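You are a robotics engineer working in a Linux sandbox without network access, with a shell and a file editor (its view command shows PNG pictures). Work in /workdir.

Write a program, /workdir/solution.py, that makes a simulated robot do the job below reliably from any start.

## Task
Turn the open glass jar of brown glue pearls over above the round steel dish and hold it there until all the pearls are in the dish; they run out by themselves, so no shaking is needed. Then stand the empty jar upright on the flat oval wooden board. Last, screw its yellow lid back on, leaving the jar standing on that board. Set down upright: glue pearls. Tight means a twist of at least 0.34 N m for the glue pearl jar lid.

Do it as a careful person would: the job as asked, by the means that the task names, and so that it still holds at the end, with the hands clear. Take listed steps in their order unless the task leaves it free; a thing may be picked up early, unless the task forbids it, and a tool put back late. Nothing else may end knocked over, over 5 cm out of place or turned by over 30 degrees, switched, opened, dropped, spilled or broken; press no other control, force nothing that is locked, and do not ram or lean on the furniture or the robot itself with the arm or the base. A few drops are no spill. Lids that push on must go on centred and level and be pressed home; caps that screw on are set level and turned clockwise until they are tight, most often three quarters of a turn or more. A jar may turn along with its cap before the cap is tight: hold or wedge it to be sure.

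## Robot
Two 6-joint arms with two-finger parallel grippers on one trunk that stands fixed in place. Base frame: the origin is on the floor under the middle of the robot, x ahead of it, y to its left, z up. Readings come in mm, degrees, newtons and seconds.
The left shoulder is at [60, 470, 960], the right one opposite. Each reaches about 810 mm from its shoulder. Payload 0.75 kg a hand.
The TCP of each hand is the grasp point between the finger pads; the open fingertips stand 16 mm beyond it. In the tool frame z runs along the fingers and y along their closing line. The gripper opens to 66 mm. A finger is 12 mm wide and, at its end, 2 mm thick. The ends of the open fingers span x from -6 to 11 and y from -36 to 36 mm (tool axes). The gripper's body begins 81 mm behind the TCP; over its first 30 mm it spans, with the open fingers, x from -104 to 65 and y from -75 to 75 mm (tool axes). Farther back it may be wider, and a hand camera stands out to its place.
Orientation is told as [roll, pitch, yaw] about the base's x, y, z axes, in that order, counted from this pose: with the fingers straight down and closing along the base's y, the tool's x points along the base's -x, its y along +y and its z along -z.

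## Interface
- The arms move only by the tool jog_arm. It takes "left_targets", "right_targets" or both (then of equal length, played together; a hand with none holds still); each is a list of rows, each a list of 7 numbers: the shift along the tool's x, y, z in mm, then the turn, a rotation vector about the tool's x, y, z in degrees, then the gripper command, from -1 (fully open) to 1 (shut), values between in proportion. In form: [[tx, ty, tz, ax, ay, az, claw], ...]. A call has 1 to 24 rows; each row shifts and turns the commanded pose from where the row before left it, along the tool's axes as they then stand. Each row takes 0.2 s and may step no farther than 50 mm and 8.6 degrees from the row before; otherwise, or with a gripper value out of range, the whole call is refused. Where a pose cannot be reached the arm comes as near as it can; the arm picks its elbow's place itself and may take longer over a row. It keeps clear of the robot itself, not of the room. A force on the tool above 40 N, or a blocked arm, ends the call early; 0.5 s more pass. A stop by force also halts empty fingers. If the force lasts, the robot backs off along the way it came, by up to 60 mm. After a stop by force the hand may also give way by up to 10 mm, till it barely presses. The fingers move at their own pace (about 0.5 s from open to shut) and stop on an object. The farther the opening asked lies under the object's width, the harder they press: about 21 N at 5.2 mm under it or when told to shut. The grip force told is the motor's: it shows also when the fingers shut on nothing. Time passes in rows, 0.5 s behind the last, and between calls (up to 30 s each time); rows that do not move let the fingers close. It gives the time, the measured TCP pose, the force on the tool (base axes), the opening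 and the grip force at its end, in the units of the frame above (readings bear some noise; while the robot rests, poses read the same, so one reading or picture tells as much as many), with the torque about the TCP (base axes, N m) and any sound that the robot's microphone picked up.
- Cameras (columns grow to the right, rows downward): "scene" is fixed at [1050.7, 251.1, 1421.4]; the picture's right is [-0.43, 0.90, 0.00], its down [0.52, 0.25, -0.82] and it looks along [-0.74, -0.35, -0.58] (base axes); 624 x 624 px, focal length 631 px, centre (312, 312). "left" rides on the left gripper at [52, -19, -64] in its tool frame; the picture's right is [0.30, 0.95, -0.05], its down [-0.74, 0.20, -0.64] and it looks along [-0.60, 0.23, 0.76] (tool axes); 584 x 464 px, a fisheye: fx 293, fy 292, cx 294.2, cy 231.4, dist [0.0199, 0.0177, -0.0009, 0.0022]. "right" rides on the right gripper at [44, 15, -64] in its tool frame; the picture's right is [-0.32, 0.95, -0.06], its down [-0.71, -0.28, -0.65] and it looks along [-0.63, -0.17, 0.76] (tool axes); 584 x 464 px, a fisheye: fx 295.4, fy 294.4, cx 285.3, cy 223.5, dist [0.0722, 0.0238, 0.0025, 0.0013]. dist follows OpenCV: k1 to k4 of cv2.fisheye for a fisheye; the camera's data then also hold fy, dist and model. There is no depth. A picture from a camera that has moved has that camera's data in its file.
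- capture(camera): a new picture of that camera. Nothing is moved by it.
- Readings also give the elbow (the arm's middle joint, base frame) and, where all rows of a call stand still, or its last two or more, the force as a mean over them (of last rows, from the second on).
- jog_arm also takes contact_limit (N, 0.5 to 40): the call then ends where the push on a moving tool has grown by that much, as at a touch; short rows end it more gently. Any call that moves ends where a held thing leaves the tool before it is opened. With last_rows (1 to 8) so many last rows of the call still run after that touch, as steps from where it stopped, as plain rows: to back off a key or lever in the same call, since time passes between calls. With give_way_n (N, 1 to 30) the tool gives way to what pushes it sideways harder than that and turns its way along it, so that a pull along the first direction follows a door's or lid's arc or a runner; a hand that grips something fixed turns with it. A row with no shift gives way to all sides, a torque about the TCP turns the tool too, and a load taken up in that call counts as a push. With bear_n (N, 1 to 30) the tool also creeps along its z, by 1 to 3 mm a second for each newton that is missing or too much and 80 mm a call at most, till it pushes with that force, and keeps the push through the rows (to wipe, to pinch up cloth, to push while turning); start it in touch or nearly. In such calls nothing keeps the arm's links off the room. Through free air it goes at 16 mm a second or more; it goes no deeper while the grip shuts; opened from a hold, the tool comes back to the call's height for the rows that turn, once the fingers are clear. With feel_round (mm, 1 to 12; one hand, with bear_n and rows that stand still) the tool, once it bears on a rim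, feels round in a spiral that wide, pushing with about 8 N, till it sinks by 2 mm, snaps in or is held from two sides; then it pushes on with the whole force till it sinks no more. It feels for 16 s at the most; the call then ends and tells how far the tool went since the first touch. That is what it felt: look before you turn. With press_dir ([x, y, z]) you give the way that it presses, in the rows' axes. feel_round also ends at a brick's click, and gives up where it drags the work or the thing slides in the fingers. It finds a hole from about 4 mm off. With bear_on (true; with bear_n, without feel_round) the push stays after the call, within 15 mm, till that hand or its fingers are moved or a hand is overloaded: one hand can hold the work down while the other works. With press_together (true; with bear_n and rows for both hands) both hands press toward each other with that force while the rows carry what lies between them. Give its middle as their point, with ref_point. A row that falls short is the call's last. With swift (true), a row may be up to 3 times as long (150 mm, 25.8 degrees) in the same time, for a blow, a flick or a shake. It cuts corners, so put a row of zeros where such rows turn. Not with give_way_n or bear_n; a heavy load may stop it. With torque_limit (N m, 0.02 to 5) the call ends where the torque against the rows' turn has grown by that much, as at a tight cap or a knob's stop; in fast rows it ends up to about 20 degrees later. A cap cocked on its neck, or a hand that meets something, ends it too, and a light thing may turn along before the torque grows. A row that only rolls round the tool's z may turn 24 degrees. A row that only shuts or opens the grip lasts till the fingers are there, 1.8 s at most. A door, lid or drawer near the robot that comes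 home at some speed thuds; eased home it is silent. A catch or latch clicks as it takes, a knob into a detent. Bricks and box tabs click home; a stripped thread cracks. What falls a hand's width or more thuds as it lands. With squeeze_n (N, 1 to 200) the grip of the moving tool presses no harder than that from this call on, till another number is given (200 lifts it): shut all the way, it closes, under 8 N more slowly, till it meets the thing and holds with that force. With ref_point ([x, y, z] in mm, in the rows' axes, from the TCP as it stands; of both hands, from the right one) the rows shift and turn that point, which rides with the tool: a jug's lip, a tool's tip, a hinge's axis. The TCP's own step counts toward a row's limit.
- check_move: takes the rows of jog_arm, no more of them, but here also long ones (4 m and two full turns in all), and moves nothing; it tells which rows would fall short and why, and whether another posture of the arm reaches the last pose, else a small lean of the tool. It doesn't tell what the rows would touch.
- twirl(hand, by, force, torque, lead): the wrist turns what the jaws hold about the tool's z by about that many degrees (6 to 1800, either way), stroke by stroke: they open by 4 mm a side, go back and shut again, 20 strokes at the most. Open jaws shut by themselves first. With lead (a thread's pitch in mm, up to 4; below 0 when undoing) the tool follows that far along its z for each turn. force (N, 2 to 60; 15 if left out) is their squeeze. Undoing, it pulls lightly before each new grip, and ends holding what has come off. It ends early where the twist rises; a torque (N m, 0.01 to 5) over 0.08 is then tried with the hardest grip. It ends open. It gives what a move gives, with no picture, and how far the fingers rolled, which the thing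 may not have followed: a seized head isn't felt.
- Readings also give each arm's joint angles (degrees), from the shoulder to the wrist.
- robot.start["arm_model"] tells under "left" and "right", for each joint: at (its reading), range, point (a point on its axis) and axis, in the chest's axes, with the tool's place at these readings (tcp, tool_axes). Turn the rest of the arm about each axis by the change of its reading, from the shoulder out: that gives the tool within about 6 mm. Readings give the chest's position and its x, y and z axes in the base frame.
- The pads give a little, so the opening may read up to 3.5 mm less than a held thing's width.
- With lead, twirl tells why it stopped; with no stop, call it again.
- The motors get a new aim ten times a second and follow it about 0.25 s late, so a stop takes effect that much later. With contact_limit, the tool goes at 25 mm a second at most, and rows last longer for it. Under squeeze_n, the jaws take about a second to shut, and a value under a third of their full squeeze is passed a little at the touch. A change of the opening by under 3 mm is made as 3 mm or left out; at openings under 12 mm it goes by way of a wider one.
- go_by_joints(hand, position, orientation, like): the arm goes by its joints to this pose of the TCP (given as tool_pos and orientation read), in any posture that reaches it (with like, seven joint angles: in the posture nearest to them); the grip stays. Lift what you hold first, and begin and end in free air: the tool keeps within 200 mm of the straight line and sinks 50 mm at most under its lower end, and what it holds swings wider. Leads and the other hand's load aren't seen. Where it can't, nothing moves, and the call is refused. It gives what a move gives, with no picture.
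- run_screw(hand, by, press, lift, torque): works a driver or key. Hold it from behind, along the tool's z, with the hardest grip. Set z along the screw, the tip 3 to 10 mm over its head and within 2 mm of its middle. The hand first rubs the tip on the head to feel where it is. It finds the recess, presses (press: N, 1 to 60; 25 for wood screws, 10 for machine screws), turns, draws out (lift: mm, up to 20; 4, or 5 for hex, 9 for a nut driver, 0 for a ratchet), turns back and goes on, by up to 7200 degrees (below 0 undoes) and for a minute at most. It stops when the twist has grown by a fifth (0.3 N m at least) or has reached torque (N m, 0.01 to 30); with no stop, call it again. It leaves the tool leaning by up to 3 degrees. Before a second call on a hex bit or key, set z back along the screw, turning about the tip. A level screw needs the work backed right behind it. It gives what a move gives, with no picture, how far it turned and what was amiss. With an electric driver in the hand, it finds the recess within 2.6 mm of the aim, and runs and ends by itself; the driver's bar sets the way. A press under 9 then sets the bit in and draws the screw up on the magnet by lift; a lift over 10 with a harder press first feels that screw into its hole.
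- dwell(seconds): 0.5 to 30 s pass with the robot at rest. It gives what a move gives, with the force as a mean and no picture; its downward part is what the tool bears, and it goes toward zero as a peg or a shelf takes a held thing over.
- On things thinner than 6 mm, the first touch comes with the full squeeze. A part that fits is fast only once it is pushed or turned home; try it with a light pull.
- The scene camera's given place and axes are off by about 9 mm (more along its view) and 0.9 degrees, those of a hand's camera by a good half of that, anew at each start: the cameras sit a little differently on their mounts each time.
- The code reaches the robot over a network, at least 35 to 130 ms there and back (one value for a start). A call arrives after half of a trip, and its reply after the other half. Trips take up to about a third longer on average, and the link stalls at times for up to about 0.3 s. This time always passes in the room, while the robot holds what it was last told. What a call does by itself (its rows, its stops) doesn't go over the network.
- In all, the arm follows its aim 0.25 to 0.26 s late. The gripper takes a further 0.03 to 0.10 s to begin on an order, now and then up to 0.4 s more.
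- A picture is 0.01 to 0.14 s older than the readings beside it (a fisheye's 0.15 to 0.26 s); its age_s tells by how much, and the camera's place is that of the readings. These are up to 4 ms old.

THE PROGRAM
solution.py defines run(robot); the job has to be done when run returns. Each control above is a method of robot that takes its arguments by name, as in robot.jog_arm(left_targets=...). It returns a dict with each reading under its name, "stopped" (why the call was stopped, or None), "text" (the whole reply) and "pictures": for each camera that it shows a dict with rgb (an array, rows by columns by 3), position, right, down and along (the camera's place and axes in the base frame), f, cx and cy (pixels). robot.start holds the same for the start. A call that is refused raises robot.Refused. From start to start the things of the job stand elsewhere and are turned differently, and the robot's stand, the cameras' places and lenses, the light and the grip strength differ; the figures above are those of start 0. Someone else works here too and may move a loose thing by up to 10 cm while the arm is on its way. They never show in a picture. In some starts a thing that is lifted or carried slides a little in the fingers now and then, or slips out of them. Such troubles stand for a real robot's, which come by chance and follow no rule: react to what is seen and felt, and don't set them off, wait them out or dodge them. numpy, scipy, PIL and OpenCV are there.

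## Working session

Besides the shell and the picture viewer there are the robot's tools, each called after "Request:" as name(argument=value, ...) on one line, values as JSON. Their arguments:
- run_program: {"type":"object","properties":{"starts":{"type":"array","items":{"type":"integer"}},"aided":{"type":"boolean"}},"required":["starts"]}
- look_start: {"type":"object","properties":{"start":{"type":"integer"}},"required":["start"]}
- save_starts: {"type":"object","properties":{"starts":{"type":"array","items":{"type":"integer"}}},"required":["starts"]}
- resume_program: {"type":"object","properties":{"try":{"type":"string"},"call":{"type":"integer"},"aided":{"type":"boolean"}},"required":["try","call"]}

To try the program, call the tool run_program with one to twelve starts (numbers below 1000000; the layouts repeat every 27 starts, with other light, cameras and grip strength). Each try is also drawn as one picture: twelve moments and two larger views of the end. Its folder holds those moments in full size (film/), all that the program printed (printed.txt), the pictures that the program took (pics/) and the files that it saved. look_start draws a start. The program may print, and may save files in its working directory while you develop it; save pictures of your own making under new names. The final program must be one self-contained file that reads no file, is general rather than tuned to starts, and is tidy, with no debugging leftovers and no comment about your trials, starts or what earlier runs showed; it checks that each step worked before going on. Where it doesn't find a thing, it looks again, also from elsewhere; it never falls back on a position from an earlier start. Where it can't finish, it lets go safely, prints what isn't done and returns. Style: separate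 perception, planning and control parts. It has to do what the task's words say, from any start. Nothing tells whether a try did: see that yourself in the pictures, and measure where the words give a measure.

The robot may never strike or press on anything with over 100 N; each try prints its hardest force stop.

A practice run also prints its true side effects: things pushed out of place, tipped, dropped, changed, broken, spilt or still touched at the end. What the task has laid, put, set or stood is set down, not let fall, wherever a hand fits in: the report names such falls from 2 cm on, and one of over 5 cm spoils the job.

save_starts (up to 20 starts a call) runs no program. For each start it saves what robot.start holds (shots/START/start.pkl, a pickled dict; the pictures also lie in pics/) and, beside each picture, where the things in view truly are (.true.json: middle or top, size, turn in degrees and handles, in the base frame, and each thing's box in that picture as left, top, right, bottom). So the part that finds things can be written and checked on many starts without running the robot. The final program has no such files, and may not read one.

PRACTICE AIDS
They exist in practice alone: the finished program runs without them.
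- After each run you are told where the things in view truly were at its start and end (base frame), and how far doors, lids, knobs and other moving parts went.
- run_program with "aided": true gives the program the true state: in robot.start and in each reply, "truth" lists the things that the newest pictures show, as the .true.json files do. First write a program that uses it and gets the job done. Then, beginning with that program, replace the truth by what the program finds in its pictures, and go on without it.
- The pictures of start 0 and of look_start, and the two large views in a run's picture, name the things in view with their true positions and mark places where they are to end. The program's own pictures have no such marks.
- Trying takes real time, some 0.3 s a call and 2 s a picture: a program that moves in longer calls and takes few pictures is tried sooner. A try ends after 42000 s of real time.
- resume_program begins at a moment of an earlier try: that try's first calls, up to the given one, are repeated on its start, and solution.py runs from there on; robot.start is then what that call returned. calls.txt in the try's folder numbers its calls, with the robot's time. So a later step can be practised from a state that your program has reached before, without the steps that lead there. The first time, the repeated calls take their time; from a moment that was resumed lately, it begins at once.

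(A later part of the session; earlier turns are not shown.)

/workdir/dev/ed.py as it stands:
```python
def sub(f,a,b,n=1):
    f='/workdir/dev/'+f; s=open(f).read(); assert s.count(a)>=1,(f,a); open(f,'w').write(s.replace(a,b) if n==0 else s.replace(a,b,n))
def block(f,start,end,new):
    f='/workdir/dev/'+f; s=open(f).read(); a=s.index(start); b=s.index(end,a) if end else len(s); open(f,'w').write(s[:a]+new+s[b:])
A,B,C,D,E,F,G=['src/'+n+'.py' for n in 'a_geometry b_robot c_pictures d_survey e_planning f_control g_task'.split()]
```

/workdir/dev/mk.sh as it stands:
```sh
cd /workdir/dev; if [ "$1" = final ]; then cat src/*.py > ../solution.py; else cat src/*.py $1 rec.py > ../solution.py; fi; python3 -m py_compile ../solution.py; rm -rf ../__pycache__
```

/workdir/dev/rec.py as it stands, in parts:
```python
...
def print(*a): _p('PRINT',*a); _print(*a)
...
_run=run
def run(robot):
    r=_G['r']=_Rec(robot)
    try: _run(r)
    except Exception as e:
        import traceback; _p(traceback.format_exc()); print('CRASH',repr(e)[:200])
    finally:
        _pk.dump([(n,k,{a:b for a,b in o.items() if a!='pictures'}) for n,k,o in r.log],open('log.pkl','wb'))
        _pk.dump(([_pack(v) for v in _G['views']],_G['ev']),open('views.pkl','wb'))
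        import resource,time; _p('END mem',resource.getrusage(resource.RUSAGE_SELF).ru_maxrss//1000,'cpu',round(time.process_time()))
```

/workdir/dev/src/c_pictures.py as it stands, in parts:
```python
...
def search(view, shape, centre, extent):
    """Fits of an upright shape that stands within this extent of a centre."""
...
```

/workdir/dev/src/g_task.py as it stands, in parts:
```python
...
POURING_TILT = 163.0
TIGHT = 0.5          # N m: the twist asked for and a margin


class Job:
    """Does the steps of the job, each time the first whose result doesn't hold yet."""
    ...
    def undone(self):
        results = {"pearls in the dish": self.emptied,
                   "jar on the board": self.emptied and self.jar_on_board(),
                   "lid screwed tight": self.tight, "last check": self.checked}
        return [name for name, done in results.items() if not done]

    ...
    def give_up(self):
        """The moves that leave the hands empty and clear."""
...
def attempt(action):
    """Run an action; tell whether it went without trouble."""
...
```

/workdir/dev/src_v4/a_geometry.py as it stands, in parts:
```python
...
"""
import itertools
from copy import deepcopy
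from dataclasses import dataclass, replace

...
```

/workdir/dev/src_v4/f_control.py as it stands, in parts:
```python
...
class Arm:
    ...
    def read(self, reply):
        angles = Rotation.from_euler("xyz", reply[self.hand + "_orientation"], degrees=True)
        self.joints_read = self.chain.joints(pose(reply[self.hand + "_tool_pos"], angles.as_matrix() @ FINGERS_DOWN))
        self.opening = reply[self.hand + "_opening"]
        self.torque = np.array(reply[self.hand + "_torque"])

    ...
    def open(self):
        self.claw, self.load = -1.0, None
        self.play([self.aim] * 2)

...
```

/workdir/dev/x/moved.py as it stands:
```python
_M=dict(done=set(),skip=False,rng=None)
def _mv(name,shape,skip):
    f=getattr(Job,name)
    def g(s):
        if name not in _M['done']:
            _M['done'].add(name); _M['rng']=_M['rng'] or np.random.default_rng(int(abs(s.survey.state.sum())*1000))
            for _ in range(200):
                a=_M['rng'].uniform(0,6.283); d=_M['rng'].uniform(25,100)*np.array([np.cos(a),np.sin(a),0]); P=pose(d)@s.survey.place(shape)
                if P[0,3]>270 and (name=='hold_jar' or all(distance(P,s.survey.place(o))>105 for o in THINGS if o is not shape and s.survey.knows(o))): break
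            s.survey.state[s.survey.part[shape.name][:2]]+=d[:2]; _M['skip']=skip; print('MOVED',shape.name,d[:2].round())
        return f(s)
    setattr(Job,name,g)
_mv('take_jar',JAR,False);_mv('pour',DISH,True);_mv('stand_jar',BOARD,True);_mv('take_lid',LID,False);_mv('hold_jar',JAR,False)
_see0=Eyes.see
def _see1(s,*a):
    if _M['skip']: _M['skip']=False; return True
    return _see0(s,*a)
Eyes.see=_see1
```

```bash
cd /workdir/dev; python3 sm.py 038 | cut -c1-330; echo; grep -nE "=====|load|STOP|SOUND|shut|settle" ../runs/038_start18/dbg.txt | head -30 | cut -c1-220
```

```text
038_16 |F |TJ -1/22 |P -0/24 |SJ -0/24 |H p90/70 |TL p90/70 -3/88 |SL -3/89 ............|S |C tw 28 [0.18, 0.43, 0.61, 0.67]
038_18 |F |TJ 0/22 |P <row 10 (right hand): LEFT[24]> |recover |F <not found: jar[54]> |recover |F <not found: jar[83]> |recover |F <not found: jar[112]> |recover |F <not found: jar[141]> |recover |F <not found: jar[170]> |recover |F <not found: jar[199]> |recover |F <not found: jar[228]> |recover |F <not found: jar[257]> |recov
038_21 |F |TJ -3/22 |P -2/22 -2/27 |SJ -2/28 |H p65/40 |TL p65/40 -2/64 |SL -2/65 ..........|S |C tw 30 [0.33, 0.46, 0.62, 0.76]
038_40 |F |TJ -1/22 |P -1/22 8/29 |SJ 8/30 |H p65/40 |TL p65/40 -2/64 |SL -2/64 ......|S |C tw 28 [0.12, 0.26, 0.65, 0.86]
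038_51 |F |TJ -1/22 |P -1/22 -1/26 -1/23 |SJ -1/24 |H p60/40 |TL p60/40 -1/59 |SL -2/58 ..........|S |C tw 29 [0.14, 0.29, 0.6, 0.56]
038_53 |F |TJ -2/22 |P -2/22 |SJ -2/22 |H p90/70 |TL p90/70 0/89 |SL 1/90 .......|S |C tw 30 [0.16, 0.42, 0.54, 0.56]
038_54 |F |TJ 0/22 |P 0/22 D |SJ 0/24 |H p55/40 |TL p55/40 -1/54 |SL -2/54 ...........|S |C tw 30 [0.32, 0.43, 0.55, 0.67]
038_62 |F |TJ -1/22 |P -1/22 2/26 |SJ D D D D 4/27 |H p60/40 |TL p60/40 -2/59 |SL -2/60 ...............|S |C tw 29 [0.32, 0.36, 0.94, 1.02]
038_66 |F |TJ -3/22 |P -4/21 -1/29 |SJ -1/29 |H p65/40 |TL p65/40 -1/65 |SL -1/65 ..........|S |C tw 29 [0.25, 0.32, 0.7, 0.69]
038_67 |F |TJ -1/22 |P -1/22 |SJ -1/24 |H p65/40 |TL p65/40 -0/64 |SL -0/64 .........|S |C tw 29 [0.27, 0.47, 0.92, 0.8]
038_78 |F |TJ 0/22 |P 0/22 |SJ 0/23 |H p60/40 |TL p60/40 -2/60 |SL -1/60 .........|S |C tw 29 [0.11, 0.33, 0.67, 0.79]
038_81 |F |TJ -1/22 |P D D D -0/22 |SJ -0/23 |H p50/40 |TL p50/40 -2/50 |SL -2/50 ......|S |C tw 30 [0.27, 0.41, 0.81, 0.75]

1:[0] ===== find_things
23:[7] ===== take_jar
25:[12] settle r t30 2.32 [ 415.4 -133.8  890.5] F [-11  -7   5] w [66.0, 66.0] jar[426, -84, 841]y-100t0 lid[426, 228, 799]y-59t0
27:[15] settle r t33 1.15 [424.6 -93.9 880.5] F [8 6 0] w [66.0, 66.0] jar[426, -84, 841]y-100t0 lid[426, 228, 799]y-59t0
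29:[17] settle r t34 0.72 [422.6 -94.6 881.3] F [12  8 -9] w [66.0, 66.0] jar[426, -84, 841]y-100t0 lid[426, 228, 799]y-59t0
31:[19] shut r t36  [422.2 -95.1 882.7] F [ 9  8 -3] w [66.0, 54.6] jar[426, -84, 841]y-100t0 lid[426, 228, 799]y-59t0
32:[20]   r#9 load jar ok w54.6 slid0.2 [ 5.1 -0.2  6.4] pitch 22.0 roll -0.2 tilt 1.2 jar[426, -84, 841]y-100t0
33:[22]   r#10 load jar ok w54.6 slid0.1 [5.2 0.1 6.4] pitch 21.7 roll 0.1 tilt 1.9 jar[425, -85, 881]y-100t1
34:[22] ===== pour
36:[24] STOP stopped in row 10 (right hand): the held thing left the tool; the commanded pose is now the measured one {}
38:[24] ===== recover
41:[32] ===== find_things
50:[54] ===== recover
53:[61] ===== find_things
62:[83] ===== recover
65:[90] ===== find_things
74:[112] ===== recover
77:[119] ===== find_things
85:[141] ===== recover
88:[148] ===== find_things
97:[170] ===== recover
100:[177] ===== find_things
109:[199] ===== recover
112:[206] ===== find_things
121:[228] ===== recover
124:[235] ===== find_things
132:[257] ===== recover
135:[264] ===== find_things
144:[286] ===== recover
147:[293] ===== find_things
```

View /workdir/runs/038_start18/film.png

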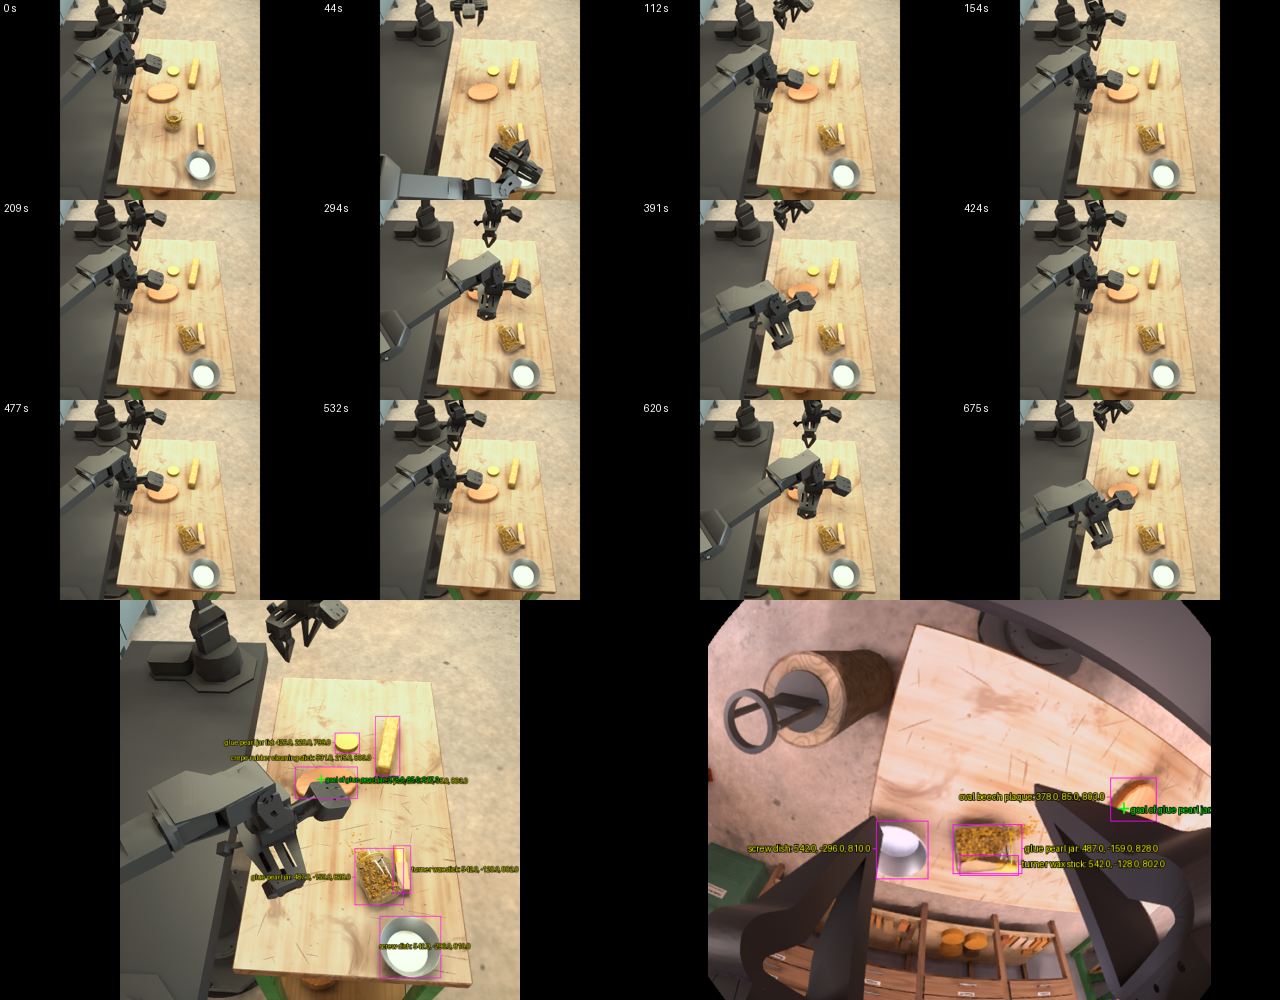

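```bash
cd /workdir/dev; python3 - <<'E'
import glob,re,collections
R=collections.defaultdict(list)
for d in sorted(glob.glob('/workdir/runs/0[23]*_*')):
    try: t=open(d+'/dbg.txt').read()
    except: continue
    if int(d.split('/')[-1][:3])<24 or '===== take_jar' not in t: continue
    ev=[];step='';last=''
    for l in t.split('\n'):
        if '=====' in l: step=l.split()[-1]
        m=re.search(r'load (\w+) ok w(\S+) slid(\S+) \[(.*?)\]',l)
        if m: last=f"{m[1][0]} w{m[2]} s{m[3]} z{m[4].split()[2]}"
        if 'STOP' in l and 'left the tool' in l: ev.append(step+'('+last+')')
    first=re.search(r'load (\w+) ok w(\S+) slid(\S+) \[(.*?)\]',t)
    R[int(d.split('start')[1])].append(d.split('/')[-1][:3]+(':'+','.join(ev) if ev else ''))
for k in sorted(R):
    if any(':' in x for x in R[k]): print(k,R[k])
print({k:len(v) for k,v in sorted(R.items()) if not any(':' in x for x in v)})
E
for r in 038_start62 038_start16 038_start54; do echo $r; awk '/===== set_lid/{f=1} /===== screw/{f=0} f' ../runs/$r/dbg.txt | grep -E "below|relax" | cut -c8-150; done
```

```text
0 ['030', '031:pour(j w53.0 s-0.0 z4.9)', '034', '035']
1 ['030:stand_jar(j w53.2 s12.1 z9.6)']
2 ['030:take_jar(j w53.6 s-1.5 z4.4),recover(j w53.6 s-1.5 z4.4)', '031']
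8 ['030:take_jar(j w53.9 s3.2 z5.8)']
10 ['030', '031', '034', '035:pour(j w53.1 s12.8 z8.)']
11 ['030:take_jar(j w53.5 s1.8 z5.8)']
14 ['031', '032:take_jar(j w54.4 s0.5 z6.3)']
18 ['032', '038:pour(j w54.6 s0.1 z6.4)']
21 ['032:take_jar(j w54.5 s-0.5 z5.4)', '034:pour(j w54.7 s0.7 z5.5)', '038']
22 ['032:take_jar(j w53.5 s0.2 z6.3),pour(j w53.2 s0.4 z5.7)', '033']
33 ['033:pour(j w53.1 s1.9 z5.7),take_jar(j w53.1 s0.6 z5.7),take_jar(j w53.1 s0.7 z6.1),pour(j w53.1 s3.2 z6.8)']
37 ['033:take_jar(j w53.4 s-0.2 z4.9)']
52 ['037:take_jar(j w54.6 s-1.4 z4.)']
{3: 4, 4: 1, 5: 1, 6: 2, 7: 4, 9: 2, 12: 2, 13: 1, 15: 1, 16: 4, 17: 1, 19: 1, 20: 1, 23: 2, 24: 1, 25: 3, 26: 1, 27: 1, 28: 1, 29: 1, 30: 1, 31: 1, 32: 1, 34: 1, 35: 1, 36: 1, 38: 1, 39: 1, 40: 2, 41: 1, 42: 1, 43: 1, 44: 1, 45: 2, 46: 1, 47: 1, 48: 1, 49: 1, 50: 1, 51: 2, 53: 2, 54: 2, 55: 1, 56: 1, 57: 1, 58: 1, 59: 1, 60: 1, 62: 1, 66: 1, 67: 1, 78: 1, 81: 1}
038_start62
 r#43 below s1.00 [  0.9  -0.1 106.6] tilt 2.9 true [  1.    0.  107.5] 1 F [2.6, -4.1, 5.6]
 r#44 below s1.00 [-0.6 -1.  99.6] tilt 0.2 true [  0.    0.  100.5] 3 F [18.3, -22.0, -0.1]
 r#45 below s0.96 [  0.2  -0.8 103. ] tilt 1.0 true [  0.   -1.  103.5] 2 F [-15.8, 19.8, -2.7]
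 r#46 below s0.98 [ 0.  -0.7 99.7] tilt 1.3 true [  1.    0.  100.5] 1 F [19.0, -22.5, -0.2]
 r#47 below s0.98 [ 0.4 -0.2 97.9] tilt 0.3 true [ 1.   1.  97.5] 2 F [17.6, -23.5, 0.2]
 r#48 below s0.94 [ 0.4 -1.1 93.7] tilt 0.8 true [ 1.   0.  94.5] 2 F [5.7, -8.0, 0.3]
 r#49 below s0.98 [ 0.5 -0.8 93.5] tilt 0.9 true [ 1.   1.  94.5] 2 F [2.0, -1.6, 4.0]
 r#50 below s0.92 [ 0.1 -0.1 93.2] tilt 1.0 true [ 1.   2.  93.5] 1 F [-16.4, 18.8, -3.1]
 r#51 below s0.96 [-0.   0.1 93.8] tilt 0.7 true [ 0.   1.  94.5] 1 F [-16.1, 19.3, -3.1]
 r#52 below s0.92 [-0.5  0.3 92.7] tilt 0.7 true [ 0.   1.  93.5] 1 F [-16.3, 20.1, -2.6]
 r#53 below s0.92 [ 0.3  0.2 93.4] tilt 0.2 true [ 1.   1.  94.5] 1 F [2.9, -1.3, 3.8]
 r#54 below s0.90 [-0.4  0.3 91.8] tilt 0.3 true [ 0.   2.  92.5] 1 F [5.3, -6.3, 5.8]
 r#55 below s0.94 [-0.6  0.4 91.6] tilt 0.4 true [ 0.   1.  91.5] 1 F [-14.7, 17.8, -1.1]
 r#56 below s0.94 [-0.6  0.4 91.1] tilt 0.5 true [ 0.   1.  91.5] 0 F [-12.7, 15.3, 0.0]
 r#57 below s0.96 [-0.1 -0.8 88.9] tilt 0.1 true [ 0.   0.  89.5] 0 F [-12.9, 13.2, 1.5]
038_start16
 r#40 below s0.86 [  0.2  -0.1 105.8] tilt 0.4 true [  1.    0.  106.5] 1 F [4.9, -4.5, -5.2]
 r#41 below s0.85 [ -0.7  -0.5 100.8] tilt 0.6 true [  0.    0.  101.5] 0 F [-10.3, 15.7, -1.5]
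 r#42 below s0.86 [ -0.8   1.1 100.1] tilt 0.8 true [  1.    1.  101.5] 0 F [-0.6, 1.0, -7.9]
 r#43 below s0.86 [  1.   -0.7 102.3] tilt 0.8 true [  1.   -1.  102.5] 0 F [12.8, -18.4, -0.8]
 r#44 below s0.85 [ -0.3  -0.3 101.3] tilt 0.1 true [  2.    0.  101.5] 0 F [2.1, -4.6, 7.2]
 r#45 below s0.86 [ 1.1  1.  98.9] tilt 0.6 true [ 2.   1.  98.5] 0 F [1.2, -3.4, 7.1]
 r#46 below s0.88 [ 1.6  1.1 97.8] tilt 0.5 true [ 2.   1.  98.5] 0 F [5.0, -4.7, 12.2]
 r#47 below s0.86 [ 1.7  0.8 97.6] tilt 0.5 true [ 2.   0.  98.5] 0 F [3.5, -4.3, 15.0]
 r#48 below s0.86 [ 1.8  0.5 97.6] tilt 0.6 true [ 2.   0.  98.5] 0 F [-5.7, 12.5, 6.0]
 r#49 below s0.93 [ 1.6  0.4 97.6] tilt 0.3 true [ 2.   0.  98.5] 0 F [-7.7, 16.1, 3.1]
 r#50 below s0.91 [ 1.3  0.3 97.5] tilt 0.4 true [ 0.   0.  94.5] 1 F [-3.8, 10.2, 6.6]
 r#51 below s0.88 [-0.5 -0.7 90. ] tilt 1.2 true [ 0.   0.  90.5] 1 F [4.0, -3.2, 4.0]
038_start54
 r#48 below s0.87 [ -0.4  -0.8 107.3] tilt 3.6 true [  0.    0.  106.5] 2 F [4.2, -2.2, 6.5]
 r#49 below s0.92 [ -0.5   0.4 100.6] tilt 0.3 true [ 1.   1.  99.5] 2 F [-21.9, 19.9, -3.4]
 r#50 below s0.89 [ 0.4  0.6 97.5] tilt 0.9 true [ 2.   1.  97.5] 2 F [-0.2, -1.2, 5.5]
 r#51 below s0.94 [ 1.2  0.3 97.5] tilt 0.4 true [ 3.   0.  97.5] 3 F [18.1, -18.2, 7.9]
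 r#52 below s0.88 [ 2.4  0.8 95.8] tilt 4.7 true [ 3.   1.  96.5] 5 F [-1.0, 0.4, 7.2]
 r#53 below s0.90 [ 0.7  0.7 96.7] tilt 1.4 true [ 2.   1.  96.5] 4 F [23.5, -20.0, 3.7]
 r#54 below s0.90 [ 0.7  1.5 96.1] tilt 4.1 true [ 1.   1.  96.5] 3 F [19.7, -16.6, 3.7]
 r#55 below s0.88 [-0.3  0.5 97. ] tilt 0.5 true [ 1.   1.  96.5] 2 F [21.9, -18.5, 3.1]
 r#56 below s0.86 [-0.3  0.8 97.3] tilt 0.5 true [-1.  -1.  96.5] 2 F [15.6, -15.5, 2.3]
 r#57 below s0.87 [-1.6 -1.5 95.7] tilt 0.7 true [-1.  -1.  93.5] 2 F [-3.7, 3.7, 3.4]
 r#58 below s0.94 [-1.4 -0.9 90. ] tilt 1.8 true [ 0.   0.  90.5] 2 F [-18.0, 15.9, -1.6]
```

```bash
cd /workdir/dev; python3 --version; awk '/===== stand_jar/{f=1} /===== hold_jar/{f=0} f' ../runs/038_start62/dbg.txt | cut -c1-175; awk '/===== pour/{f=1} /===== stand_jar/{f=0} f' ../runs/038_start81/dbg.txt | cut -c1-175
```

```text
Python 3.13.15
[39] ===== stand_jar
[40]   s#19 board NOT SEEN v1.00 s0.70
[40] DOUBT
[40]   s#19 board ok v1.00 s0.70 q0.70 top [514.3  36.7 814.4] n [-0.5 -3.5] -> [513.1  44.1 800. ] err [-1.9 -4.9  0. ]
[40] DOUBT
[40]   s#19 board ok v1.00 s0.70 q0.70 top [514.3  36.7 814.4] n [-0.5 -3.5] -> [513.1  44.1 800. ] err [-1.9 -4.9  0. ]
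[40] DOUBT
[40]   s#19 board ok v1.00 s0.70 q0.70 top [514.3  36.7 814.4] n [-0.5 -3.5] -> [513.1  44.1 800. ] err [-1.9 -4.9  0. ]
[40] DOUBT
[40]   s#19 board ok v1.00 s0.70 q0.70 top [514.3  36.7 814.4] n [-0.5 -3.5] -> [513.1  44.1 800. ] err [-1.9 -4.9  0. ]
[40] discover board False 0 board[515, 49, 811]y-41t0
[41]   l#20 board ok v1.00 s0.98 q0.98 top [515.2  41.7 797.9] n [1.2 2.9] -> [513.5  42.8 798.1] err [-1.5 -6.2 -1.9]
[42]   r#21 board ok v1.00 s0.90 q0.90 top [518.   55.9 794. ] n [-0.2 -3. ] -> [513.5  43.  797.8] err [-1.5 -6.  -2.2]
[44]   r#22 load jar ok w53.0 slid4.3 [-1.7 -0.1  1.9] pitch 27.4 roll 0.1 tilt 1.4 jar[501, 58, 903]y92t2
[45]   s#23 board ok v0.59 s0.89 q0.89 top [513.7  38.1 811.6] n [-0.1 -4.9] -> [513.1  44.  797.9] err [-1.9 -5.  -2.1]
[46]   l#24 board ok v0.69 s0.94 q0.94 top [511.5  45.2 804. ] n [-1.4  4. ] -> [513.   43.8 797.8] err [-2.  -5.2 -2.2]
[47]   r#25 board NOT SEEN v0.26 s0.40
[52] settle r t90 1.24 [504.4  50.4 928.4] F [18 15 -8] w [66.0, 53.0] jar[504, 57, 884]y92t0 lid[479, 196, 807]y40t0
[53]   r#26 load jar ok w53.0 slid4.3 [-1.6 -0.3  2.1] pitch 26.9 roll -0.4 tilt 0.9 jar[504, 57, 884]y92t0
[62] lower r t98 14.13 [504.8  50.3 915.3] F [0 2 7] w [66.0, 53.0] jar[504, 58, 871]y92t1 lid[479, 196, 807]y40t0
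[63] relax r t99  [505.   50.8 916.3] F [ 0  1 -4] w [66.0, 53.0] jar[505, 58, 872]y92t1 lid[479, 196, 807]y40t0
[64] open r t100  [504.8  51.1 917. ] F [ 1  2 -3] w [66.0, 66.0] jar[505, 60, 871]y92t0 lid[479, 196, 807]y40t0
[66]   r#27 jar ok v1.00 s0.92 q0.92 top [504.   52.2 818.8] n [-0.5  0.3] -> [504.7  52.2 819.7] err [-0.3 -7.8 -2.3]
[22] ===== pour
[23]   s#10 dish NOT SEEN v0.79 s0.65
[23] discover dish False 0 dish[639, -199, 822]y100t0
[24]   l#11 dish NOT SEEN v1.00 s0.56
[25]   r#12 dish NOT SEEN v0.00 s0.00
[25] DOUBT
[25]   l#11 dish ok v1.00 s0.60 q0.58 top [ 635.1 -202.4  802.6] n [3.  4.7] -> [ 633.2 -189.3  803.8] err [-5.8  9.7 -0.2]
[25] DOUBT
[25]   l#11 dish ok v1.00 s0.60 q0.58 top [ 635.1 -202.4  802.6] n [3.  4.7] -> [ 633.2 -189.3  803.8] err [-5.8  9.7 -0.2]
[25] DOUBT
[25]   l#11 dish ok v1.00 s0.60 q0.58 top [ 635.1 -202.4  802.6] n [3.  4.7] -> [ 633.2 -189.3  803.8] err [-5.8  9.7 -0.2]
[25] discover dish False 0 dish[639, -199, 822]y100t0
[27]   r#13 load jar ok w53.4 slid-0.3 [ 5.  -0.6  4.9] pitch 22.0 roll -0.3 tilt 0.3 jar[634, -195, 920]y-48t1
[28]   s#14 dish ok v0.69 s0.74 q0.71 top [ 642.6 -208.   791.6] n [ 1.1 -1.6] -> [ 641.4 -198.6  803.9] err [ 2.4  0.4 -0.1]
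[29]   l#15 dish ok v0.69 s0.88 q0.88 top [ 655.  -221.8  785.7] n [3.1 1.8] -> [ 642.4 -199.9  804.2] err [ 3.4 -0.9  0.2]
[30]   r#16 dish ok v0.40 s1.00 q1.00 top [ 642.3 -202.3  800.7] n [3.5 0.1] -> [ 641.4 -200.8  804.3] err [ 2.4 -1.8  0.3]
[31] settle r t45 1.17 [ 639.1 -206.2  962.5] F [-21  -3   0] w [66.1, 53.4] jar[639, -199, 919]y-48t1 lid[525, 217, 811]y-51t0
[33]   r#17 load jar ok w53.4 slid-0.3 [ 5.1 -0.8  4.9] pitch 21.9 roll -1.0 tilt 65.6 jar[696, -213, 904]y-40t64
[35] settle r t51 1.43 [ 656.7 -210.5  922.1] F [18  3 -9] w [66.1, 53.4] jar[693, -212, 903]y-40t64 lid[525, 217, 811]y-51t0
[40]   r#18 load jar ok w53.1 slid-0.6 [ 5.4 -0.3  4.8] pitch 21.1 roll 0.2 tilt 164.5 jar[647, -182, 960]y166t163
[43]   r#19 load jar ok w53.1 slid-0.6 [ 5.3 -0.5  4.8] pitch 21.2 roll -0.2 tilt 1.1 jar[639, -205, 932]y-48t1
```

```bash
cd /workdir/dev; cat > /tmp/e.py <<'E'
from ed import *
sub(A,'import itertools\n','import itertools\nfrom collections import Counter\n')
block(G,'def run(robot)','','''def run(robot):
    job, failures = Job(robot), Counter()
    for step in itertools.islice(iter(job.next_step, None), MOST_STEPS):
        if not attempt(step):
            attempt(job.recover)
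            failures[step] += 1
            if failures[step] == MOST_FAILURES:
                break
    if job.undone():
        for action in job.give_up():
            attempt(action)
        print("Not done:", ", ".join(job.undone()))
''')
sub(G,'''TIGHT = 0.5          # N m: the twist asked for and a margin
''','''TIGHT = 0.5          # N m: the twist asked for and a margin
MOST_STEPS = 50
MOST_FAILURES = 5    # of any one step
''')
E
PYTHONPATH=. python3 /tmp/e.py; cp -r src src_v5; sh mk.sh x/moved.py
```

```text
(no output)
```

Request:
run_program(starts=[61,63,64,65,68,69,70,71,72,73,74,75], aided=true)

```text
start 61: the program ran to its end; ended at 283 s after 238 calls; force stops 0; side effects: none; picture: runs/039_start61/film.png
truly, at the start (base frame, mm): glue pearl jar middle [459.0, 80.0, 840.0], turned 87.0 degrees; screw dish middle [369.0, 245.0, 809.0], turned -12.0 degrees; oval beech plaque middle [506.0, -81.0, 802.0], turned -75.0 degrees; crepe rubber cleaning stick middle [416.0, -237.0, 808.0], turned -132.0 degrees; turner wax stick middle [344.0, 59.0, 801.0], turned -135.0 degrees; glue pearl jar lid middle [532.0, -264.0, 798.0], turned -168.0 degrees
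truly, at the end (base frame, mm): glue pearl jar middle [510.0, -87.0, 862.0], turned 90.0 degrees; screw dish middle [369.0, 245.0, 809.0], turned -12.0 degrees; oval beech plaque middle [506.0, -81.0, 802.0], turned -75.0 degrees; crepe rubber cleaning stick middle [416.0, -237.0, 808.0], turned -132.0 degrees; glue pearl jar lid middle [510.0, -87.0, 907.0], turned -50.0 degrees; turner wax stick middle [344.0, 59.0, 801.0], turned -135.0 degrees
MOVED jar [ 55. -12.]
MOVED dish [ 26. -31.]
MOVED board [-92. -12.]
MOVED jar [-43.  17.]
MOVED lid [ -5. -34.]

start 63: the program ran to its end; ended at 269 s after 212 calls; force stops 0; side effects: none; picture: runs/039_start63/film.png
truly, at the start (base frame, mm): glue pearl jar middle [258.0, -8.0, 858.0], turned 175.0 degrees; screw dish middle [367.0, -134.0, 827.0], turned -110.0 degrees; oval beech plaque middle [280.0, 128.0, 820.0], turned -176.0 degrees; glue pearl jar lid middle [412.0, 305.0, 817.0], turned 54.0 degrees; turner wax stick middle [484.0, 38.0, 819.0], turned 118.0 degrees; crepe rubber cleaning stick middle [497.0, 326.0, 827.0], turned 137.0 degrees
truly, at the end (base frame, mm): glue pearl jar middle [283.0, 130.0, 880.0], turned 168.0 degrees; screw dish middle [367.0, -134.0, 827.0], turned -110.0 degrees; oval beech plaque middle [280.0, 128.0, 820.0], turned -176.0 degrees; glue pearl jar lid middle [283.0, 130.0, 925.0], turned 34.0 degrees; crepe rubber cleaning stick middle [497.0, 326.0, 827.0], turned 137.0 degrees; turner wax stick middle [484.0, 38.0, 819.0], turned 118.0 degrees
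MOVED jar [32. -7.]
MOVED dish [-92.  -6.]
MOVED board [-13. -23.]
MOVED jar [50.  5.]
MOVED lid [ 66. -52.]

start 64: the program ran to its end; ended at 347 s after 287 calls; force stops 0; side effects: none; picture: runs/039_start64/film.png
truly, at the start (base frame, mm): glue pearl jar middle [499.0, 156.0, 842.0], turned 29.0 degrees; screw dish middle [337.0, 169.0, 811.0], turned 82.0 degrees; oval beech plaque middle [510.0, -68.0, 804.0], turned 164.0 degrees; turner wax stick middle [380.0, 3.0, 803.0], turned -136.0 degrees; crepe rubber cleaning stick middle [383.0, -266.0, 811.0], turned -98.0 degrees; glue pearl jar lid middle [500.0, -221.0, 801.0], turned -155.0 degrees
truly, at the end (base frame, mm): glue pearl jar middle [508.0, -61.0, 864.0], turned 16.0 degrees; screw dish middle [337.0, 169.0, 811.0], turned 82.0 degrees; oval beech plaque middle [511.0, -67.0, 804.0], turned 164.0 degrees; crepe rubber cleaning stick middle [383.0, -266.0, 811.0], turned -98.0 degrees; glue pearl jar lid middle [508.0, -61.0, 909.0], turned -34.0 degrees; turner wax stick middle [380.0, 3.0, 803.0], turned -136.0 degrees
MOVED jar [-58. -72.]
MOVED dish [46. 36.]
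Trouble: the dish isn't seen where it was
MOVED board [21. 44.]
MOVED jar [44. 71.]
MOVED lid [-51.  -3.]

start 65: the program ran to its end; ended at 297 s after 245 calls; force stops 0; side effects: none; picture: runs/039_start65/film.png
truly, at the start (base frame, mm): glue pearl jar middle [330.0, -224.0, 852.0], turned -53.0 degrees; screw dish middle [545.0, -254.0, 821.0], turned 75.0 degrees; oval beech plaque middle [439.0, 74.0, 814.0], turned -109.0 degrees; glue pearl jar lid middle [400.0, 236.0, 811.0], turned 5.0 degrees; turner wax stick middle [503.0, -51.0, 813.0], turned 26.0 degrees; crepe rubber cleaning stick middle [530.0, 261.0, 821.0], turned 127.0 degrees
truly, at the end (base frame, mm): glue pearl jar middle [444.0, 75.0, 874.0], turned -56.0 degrees; screw dish middle [545.0, -254.0, 821.0], turned 75.0 degrees; oval beech plaque middle [439.0, 74.0, 814.0], turned -109.0 degrees; glue pearl jar lid middle [444.0, 75.0, 919.0], turned 128.0 degrees; crepe rubber cleaning stick middle [530.0, 261.0, 821.0], turned 127.0 degrees; turner wax stick middle [503.0, -51.0, 813.0], turned 26.0 degrees
MOVED jar [36. 15.]
MOVED dish [  2. -75.]
MOVED board [ 54. -30.]
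MOVED jar [ -9. -24.]
MOVED lid [-29.  15.]

start 68: the program ran to its end; ended at 267 s after 218 calls; force stops 0; side effects: none; picture: runs/039_start68/film.png
truly, at the start (base frame, mm): glue pearl jar middle [351.0, -5.0, 842.0], turned -173.0 degrees; screw dish middle [638.0, -186.0, 811.0], turned -119.0 degrees; oval beech plaque middle [444.0, 90.0, 804.0], turned 86.0 degrees; glue pearl jar lid middle [422.0, 228.0, 801.0], turned -17.0 degrees
truly, at the end (base frame, mm): glue pearl jar middle [447.0, 96.0, 864.0], turned 172.0 degrees; screw dish middle [638.0, -186.0, 811.0], turned -119.0 degrees; oval beech plaque middle [445.0, 90.0, 804.0], turned 86.0 degrees; glue pearl jar lid middle [447.0, 96.0, 909.0], turned -33.0 degrees; crepe rubber cleaning stick middle [614.0, 310.0, 811.0], turned 96.0 degrees
MOVED jar [-15. -53.]
MOVED dish [-31.  11.]
MOVED board [-61. -23.]
MOVED jar [-73.  44.]
MOVED lid [-61. -31.]

start 69: the program ran to its end; ended at 351 s after 349 calls; force stops 0; side effects: none; picture: runs/039_start69/film.png
truly, at the start (base frame, mm): glue pearl jar middle [380.0, -167.0, 855.0], turned 69.0 degrees; screw dish middle [547.0, -187.0, 824.0], turned -22.0 degrees; oval beech plaque middle [412.0, 81.0, 817.0], turned 45.0 degrees; glue pearl jar lid middle [432.0, 312.0, 813.0], turned -45.0 degrees; turner wax stick middle [579.0, 70.0, 816.0], turned 49.0 degrees
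truly, at the end (base frame, mm): glue pearl jar middle [413.0, 85.0, 877.0], turned 63.0 degrees; screw dish middle [547.0, -187.0, 824.0], turned -22.0 degrees; oval beech plaque middle [412.0, 81.0, 817.0], turned 45.0 degrees; glue pearl jar lid middle [413.0, 85.0, 922.0], turned 119.0 degrees; crepe rubber cleaning stick middle [602.0, 362.0, 823.0], turned 106.0 degrees; turner wax stick middle [579.0, 70.0, 816.0], turned 49.0 degrees
MOVED jar [-23. -16.]
MOVED dish [ -2. -39.]
MOVED board [-36. -44.]
MOVED jar [91.  1.]
MOVED lid [-46.  26.]

start 70: the program ran to its end; ended at 254 s after 218 calls; force stops 0; side effects: none; picture: runs/039_start70/film.png
truly, at the start (base frame, mm): glue pearl jar middle [339.0, -21.0, 844.0], turned 86.0 degrees; screw dish middle [309.0, -176.0, 813.0], turned -34.0 degrees; oval beech plaque middle [350.0, 95.0, 806.0], turned 10.0 degrees; glue pearl jar lid middle [400.0, 207.0, 802.0], turned 5.0 degrees; turner wax stick middle [508.0, -5.0, 805.0], turned 29.0 degrees; crepe rubber cleaning stick middle [548.0, 341.0, 812.0], turned 33.0 degrees
truly, at the end (base frame, mm): glue pearl jar middle [361.0, 105.0, 866.0], turned 79.0 degrees; screw dish middle [308.0, -176.0, 813.0], turned -34.0 degrees; oval beech plaque middle [351.0, 95.0, 806.0], turned 10.0 degrees; glue pearl jar lid middle [361.0, 105.0, 911.0], turned -159.0 degrees; crepe rubber cleaning stick middle [548.0, 341.0, 812.0], turned 33.0 degrees; turner wax stick middle [508.0, -5.0, 805.0], turned 29.0 degrees
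MOVED jar [-40. -20.]
MOVED dish [ 23. -67.]
MOVED board [ 20. -17.]
MOVED jar [-68.  62.]
MOVED lid [-32.  20.]

start 71: the program ran to its end; ended at 301 s after 242 calls; force stops 0; side effects: none; picture: runs/039_start71/film.png
truly, at the start (base frame, mm): glue pearl jar middle [405.0, -7.0, 840.0], turned -70.0 degrees; screw dish middle [382.0, -143.0, 809.0], turned -91.0 degrees; oval beech plaque middle [309.0, 127.0, 802.0], turned -6.0 degrees; glue pearl jar lid middle [414.0, 222.0, 799.0], turned 46.0 degrees; crepe rubber cleaning stick middle [558.0, 342.0, 809.0], turned 65.0 degrees; turner wax stick middle [509.0, -6.0, 801.0], turned 98.0 degrees
truly, at the end (base frame, mm): glue pearl jar middle [313.0, 125.0, 862.0], turned -97.0 degrees; screw dish middle [382.0, -143.0, 809.0], turned -91.0 degrees; oval beech plaque middle [309.0, 127.0, 802.0], turned -6.0 degrees; glue pearl jar lid middle [313.0, 125.0, 907.0], turned 34.0 degrees; crepe rubber cleaning stick middle [558.0, 342.0, 809.0], turned 65.0 degrees; turner wax stick middle [509.0, -6.0, 801.0], turned 98.0 degrees
MOVED jar [66. 31.]
MOVED dish [-20. -75.]
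MOVED board [ 46. -74.]
Trouble: the board isn't seen where it was
MOVED jar [ 47. -80.]
MOVED lid [78. 19.]

start 72: the program ran to its end; ended at 352 s after 277 calls; force stops 0; side effects: none; picture: runs/039_start72/film.png
truly, at the start (base frame, mm): glue pearl jar middle [426.0, -84.0, 841.0], turned -100.0 degrees; screw dish middle [530.0, -266.0, 810.0], turned -48.0 degrees; oval beech plaque middle [378.0, 86.0, 803.0], turned -169.0 degrees; glue pearl jar lid middle [426.0, 228.0, 799.0], turned -59.0 degrees; turner wax stick middle [541.0, -129.0, 802.0], turned 90.0 degrees; crepe rubber cleaning stick middle [531.0, 215.0, 809.0], turned 79.0 degrees
truly, at the end (base frame, mm): glue pearl jar middle [383.0, 89.0, 863.0], turned -102.0 degrees; screw dish middle [530.0, -266.0, 810.0], turned -48.0 degrees; oval beech plaque middle [378.0, 85.0, 803.0], turned -169.0 degrees; glue pearl jar lid middle [383.0, 89.0, 908.0], turned 100.0 degrees; crepe rubber cleaning stick middle [531.0, 215.0, 809.0], turned 79.0 degrees; turner wax stick middle [541.0, -129.0, 802.0], turned 90.0 degrees
MOVED jar [-28.  -8.]
Trouble: the jar isn't in the grip
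Trouble: stopped in row 1 (right hand): the held thing left the tool; the commanded pose is now the measured one
MOVED dish [30.  0.]
Trouble: the jar isn't in the grip
Trouble: stopped in row 6 (right hand): the held thing left the tool; the commanded pose is now the measured one
MOVED board [61. 30.]
MOVED jar [ 73. -25.]
MOVED lid [21. 92.]

start 73: the program ran to its end; ended at 284 s after 227 calls; force stops 0; side effects: none; picture: runs/039_start73/film.png
truly, at the start (base frame, mm): glue pearl jar middle [355.0, -163.0, 843.0], turned -131.0 degrees; screw dish middle [531.0, -179.0, 812.0], turned 11.0 degrees; oval beech plaque middle [440.0, 81.0, 805.0], turned -31.0 degrees; glue pearl jar lid middle [496.0, 217.0, 801.0], turned 20.0 degrees; turner wax stick middle [571.0, 29.0, 804.0], turned 85.0 degrees
truly, at the end (base frame, mm): glue pearl jar middle [445.0, 80.0, 865.0], turned -134.0 degrees; screw dish middle [531.0, -179.0, 812.0], turned 11.0 degrees; oval beech plaque middle [441.0, 81.0, 805.0], turned -31.0 degrees; glue pearl jar lid middle [445.0, 80.0, 910.0], turned 140.0 degrees; crepe rubber cleaning stick middle [625.0, 218.0, 811.0], turned 62.0 degrees; turner wax stick middle [571.0, 29.0, 804.0], turned 85.0 degrees
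MOVED jar [-32.   6.]
MOVED dish [13. 66.]
MOVED board [66. 26.]
MOVED jar [45.  9.]
MOVED lid [  5. -38.]

start 74: the program ran to its end; ended at 324 s after 264 calls; force stops 0; side effects: none; picture: runs/039_start74/film.png
truly, at the start (base frame, mm): glue pearl jar middle [415.0, -340.0, 852.0], turned -103.0 degrees; screw dish middle [550.0, -351.0, 821.0], turned 19.0 degrees; oval beech plaque middle [403.0, 29.0, 814.0], turned -9.0 degrees; glue pearl jar lid middle [431.0, 156.0, 810.0], turned -14.0 degrees; crepe rubber cleaning stick middle [609.0, 60.0, 820.0], turned 79.0 degrees
truly, at the end (base frame, mm): glue pearl jar middle [407.0, 27.0, 874.0], turned -85.0 degrees; screw dish middle [550.0, -351.0, 821.0], turned 19.0 degrees; oval beech plaque middle [404.0, 29.0, 814.0], turned -9.0 degrees; glue pearl jar lid middle [407.0, 27.0, 919.0], turned 116.0 degrees; turner wax stick middle [587.0, -200.0, 813.0], turned 108.0 degrees; crepe rubber cleaning stick middle [609.0, 60.0, 820.0], turned 79.0 degrees
MOVED jar [-30.  20.]
MOVED dish [ 42. -34.]
MOVED board [ 66. -37.]
MOVED jar [ 12. -64.]
MOVED lid [ 95. -23.]

start 75: the program ran to its end; ended at 277 s after 236 calls; force stops 0; side effects: none; picture: runs/039_start75/film.png
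truly, at the start (base frame, mm): glue pearl jar middle [462.0, 72.0, 851.0], turned 98.0 degrees; screw dish middle [527.0, 208.0, 820.0], turned 13.0 degrees; oval beech plaque middle [563.0, -93.0, 813.0], turned 31.0 degrees; turner wax stick middle [373.0, 85.0, 812.0], turned -108.0 degrees; crepe rubber cleaning stick middle [389.0, -223.0, 820.0], turned -51.0 degrees; glue pearl jar lid middle [555.0, -289.0, 810.0], turned -174.0 degrees
truly, at the end (base frame, mm): glue pearl jar middle [541.0, -102.0, 873.0], turned 106.0 degrees; screw dish middle [527.0, 208.0, 820.0], turned 13.0 degrees; oval beech plaque middle [563.0, -93.0, 813.0], turned 31.0 degrees; crepe rubber cleaning stick middle [389.0, -223.0, 820.0], turned -51.0 degrees; glue pearl jar lid middle [541.0, -102.0, 918.0], turned -42.0 degrees; turner wax stick middle [373.0, 85.0, 812.0], turned -108.0 degrees
MOVED jar [-34.  -0.]
MOVED dish [-62.  43.]
MOVED board [-50.  20.]
MOVED jar [-62.  69.]
MOVED lid [ -3. -88.]
```

```bash
cd /workdir/dev; python3 sm.py 039 | sed 's/<MOVED[^>]*>//g; s/D //g' | cut -c1-420; echo; awk '/===== stand_jar/{exit} 1' ../runs/039_start72/dbg.txt | grep -E "=====|load|STOP|SOUND|shut|PRINT|open" | cut -c1-170
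```

```text
039_61 |F |TJ  -0/22 |P  -0/22 |SJ  -0/25 |H  p75/40 p70/40 |TL  p70/40 p70/40 -1/70 |SL -2/71 ......|S |C tw 29 [0.23, 0.38, 0.71, 0.68]
039_63 |F |TJ  -0/22 |P  -0/22 6/24 8/26 11/30 |SJ  11/29 |H  p90/70 p90/70 |TL  p90/70 p90/70 -2/90 |SL -2/90 .......|S |C tw 28 [0.21, 0.42, 0.6, 0.63]
039_64 |F |TJ  0/23 |P  0/24 <the dish isn't seen where it was[31]> |recover |F |P 0/24 |SJ  1/25 |H  p50/40 p65/40 |TL  p65/40 p65/40 -1/65 |SL -1/65 ..........|S |C tw 29 [0.3, 0.38, 0.95, 0.98]
039_65 |F |TJ  2/23 |P  2/23 |SJ  2/24 |H  p75/40 p75/40 |TL  p75/40 p75/40 -2/74 |SL -2/74 ..........|S |C tw 29 [0.23, 0.48, 1.09, 1.11]
039_68 |F |TJ  -0/24 |P  -0/23 |SJ  -1/22 |H  p90/70 p90/70 |TL  p90/70 p90/70 -0/89 |SL -0/89 ........|S |C tw 28 [0.17, 0.37, 0.62, 0.62]
039_69 |F |TJ  -2/20 |P  -2/20 |SJ  2/22 |H  p65/40 p90/70 |TL  p90/70 p90/70 -2/90 |SL -2/90 ..................-2/83 .................................-2/79 ..........|S |C tw 29 [0.2, 0.47, 0.58, 0.63]
039_70 |F |TJ  -0/24 |P  0/24 1/28 |SJ  7/31 |H  p90/70 p90/70 |TL  p90/70 p90/70 -3/89 |SL -3/86 -2/89 .......|S |C tw 28 [0.2, 0.43, 0.66, 0.63]
039_71 |F |TJ  0/22 |P  0/23 |SJ  0/23 <the board isn't seen where it was[51]> |recover |F |SJ -0/22 |H  p90/70 p90/70 |TL  p90/70 p90/70 -2/89 |SL -2/89 .........|S |C tw 28 [0.22, 0.42, 0.6, 0.58]
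039_72 |F |TJ  -0/21 <the jar isn't in the grip[21]> |recover <row 1 (right hand): LEFT[23]> |P  <the jar isn't in the grip[24]> |recover |F |TJ -2/21 <row 6 (right hand): LEFT[57]> |recover |F |TJ -2/22 |P -1/22 |SJ  -2/23 |H  p70/40 p90/70 |TL  p90/70 p90/70 -2/90 |SL -2/89 ......|S |C tw 28 [0.19, 0.46, 0.64, 0.57]
039_73 |F |TJ  0/23 |P  0/23 |SJ  0/24 |H  p75/40 p80/40 |TL  p80/40 p80/40 -2/79 |SL -2/79 ......|S |C tw 28 [0.22, 0.4, 0.54, 0.57]
039_74 |F |TJ  -0/22 |P  -0/22 2/25 |SJ  9/27 |H  p55/40 p70/40 |TL  p70/40 p70/40 -2/69 |SL -2/70 ..........|S |C tw 29 [0.34, 0.34, 1.15, 1.1]
039_75 |F |TJ  -1/22 |P  -1/22 |SJ  -1/22 |H  p65/40 p65/40 |TL  p65/40 p65/40 -1/65 |SL -1/65 .......|S |C tw 29 [0.23, 0.31, 0.72, 0.84]

[0] ===== find_things
[7] ===== take_jar
[7] PRINT MOVED jar [-28.  -8.]
[19] shut r t35  [410.3 -94.9 882. ] F [-13  -6   4] w [66.0, 54.6] jar[426, -84, 841]y-100t0 lid[426, 228, 799]y-59t0
[20]   r#9 load jar ok w54.6 slid-0.4 [5.4 0.1 5.6] pitch 20.6 roll 0.4 tilt 2.3 jar[426, -84, 841]y-100t0
[21] PRINT Trouble: the jar isn't in the grip
[21] ===== recover
[23] STOP stopped in row 1 (right hand): the held thing left the tool; the commanded pose is now the measured one {}
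[23] PRINT Trouble: stopped in row 1 (right hand): the held thing left the tool; the commanded pose is now the measured one
[23] ===== pour
[23] PRINT MOVED dish [30.  0.]
[24] PRINT Trouble: the jar isn't in the grip
[24] ===== recover
[26] open l t45  [ 313.8  271.3 1050.5] F [ 5 -3  5] w [66.0, 0.0] jar[425, -85, 841]y-101t0 lid[426, 228, 799]y-59t0
[29] open r t51  [ 568.3 -274.1  944.8] F [3 1 6] w [66.0, 66.0] jar[425, -85, 841]y-101t0 lid[426, 228, 799]y-59t0
[32] ===== find_things
[39] ===== take_jar
[55] shut r t90  [416.8 -92.2 884.7] F [-4 -4  0] w [66.0, 54.3] jar[425, -85, 841]y-101t0 lid[426, 228, 799]y-59t0
[56]   r#21 load jar ok w54.3 slid-2.5 [6.6 0.4 3. ] pitch 21.0 roll 0.7 tilt 2.2 jar[425, -85, 841]y-101t0
[57] STOP stopped in row 6 (right hand): the held thing left the tool; the commanded pose is now the measured one {}
[57] PRINT Trouble: stopped in row 6 (right hand): the held thing left the tool; the commanded pose is now the measured one
[57] ===== recover
[59] open l t95  [ 309.1  270.9 1053.3] F [ 5 -3  5] w [66.0, 0.0] jar[424, -86, 841]y-102t0 lid[426, 228, 799]y-59t0
[62] open r t100  [415.4 -91.8 923.7] F [-3  0  0] w [66.0, 66.0] jar[424, -86, 841]y-102t0 lid[426, 228, 799]y-59t0
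[65] ===== find_things
[72] ===== take_jar
[83] shut r t132  [421.9 -94.3 885. ] F [-4 -2 -3] w [66.0, 54.1] jar[424, -86, 841]y-102t0 lid[426, 228, 799]y-59t0
[84]   r#31 load jar ok w54.1 slid-1.7 [5.7 0.4 3. ] pitch 21.8 roll 0.7 tilt 1.6 jar[424, -86, 841]y-102t0
[86]   r#32 load jar ok w54.1 slid-1.5 [5.6 0.3 3. ] pitch 21.8 roll 0.6 tilt 2.2 jar[422, -87, 881]y-102t1
[86] ===== pour
[91]   r#36 load jar ok w54.1 slid-1.4 [5.5 0.1 3.1] pitch 22.1 roll 0.3 tilt 0.9 jar[537, -264, 911]y-126t2
[97]   r#40 load jar ok w54.1 slid-2.4 [ 6.2 -0.2  2.3] pitch 22.0 roll -1.6 tilt 65.5 jar[586, -277, 888]y-102t63
[103]   r#41 load jar ok w53.2 slid-1.6 [4.9 0.3 1.4] pitch 23.4 roll 0.3 tilt 161.8 jar[545, -250, 944]y-114t160
[106]   r#42 load jar ok w53.2 slid-1.3 [4.7 0.5 1.7] pitch 23.1 roll 0.8 tilt 1.0 jar[533, -270, 918]y-128t2
```

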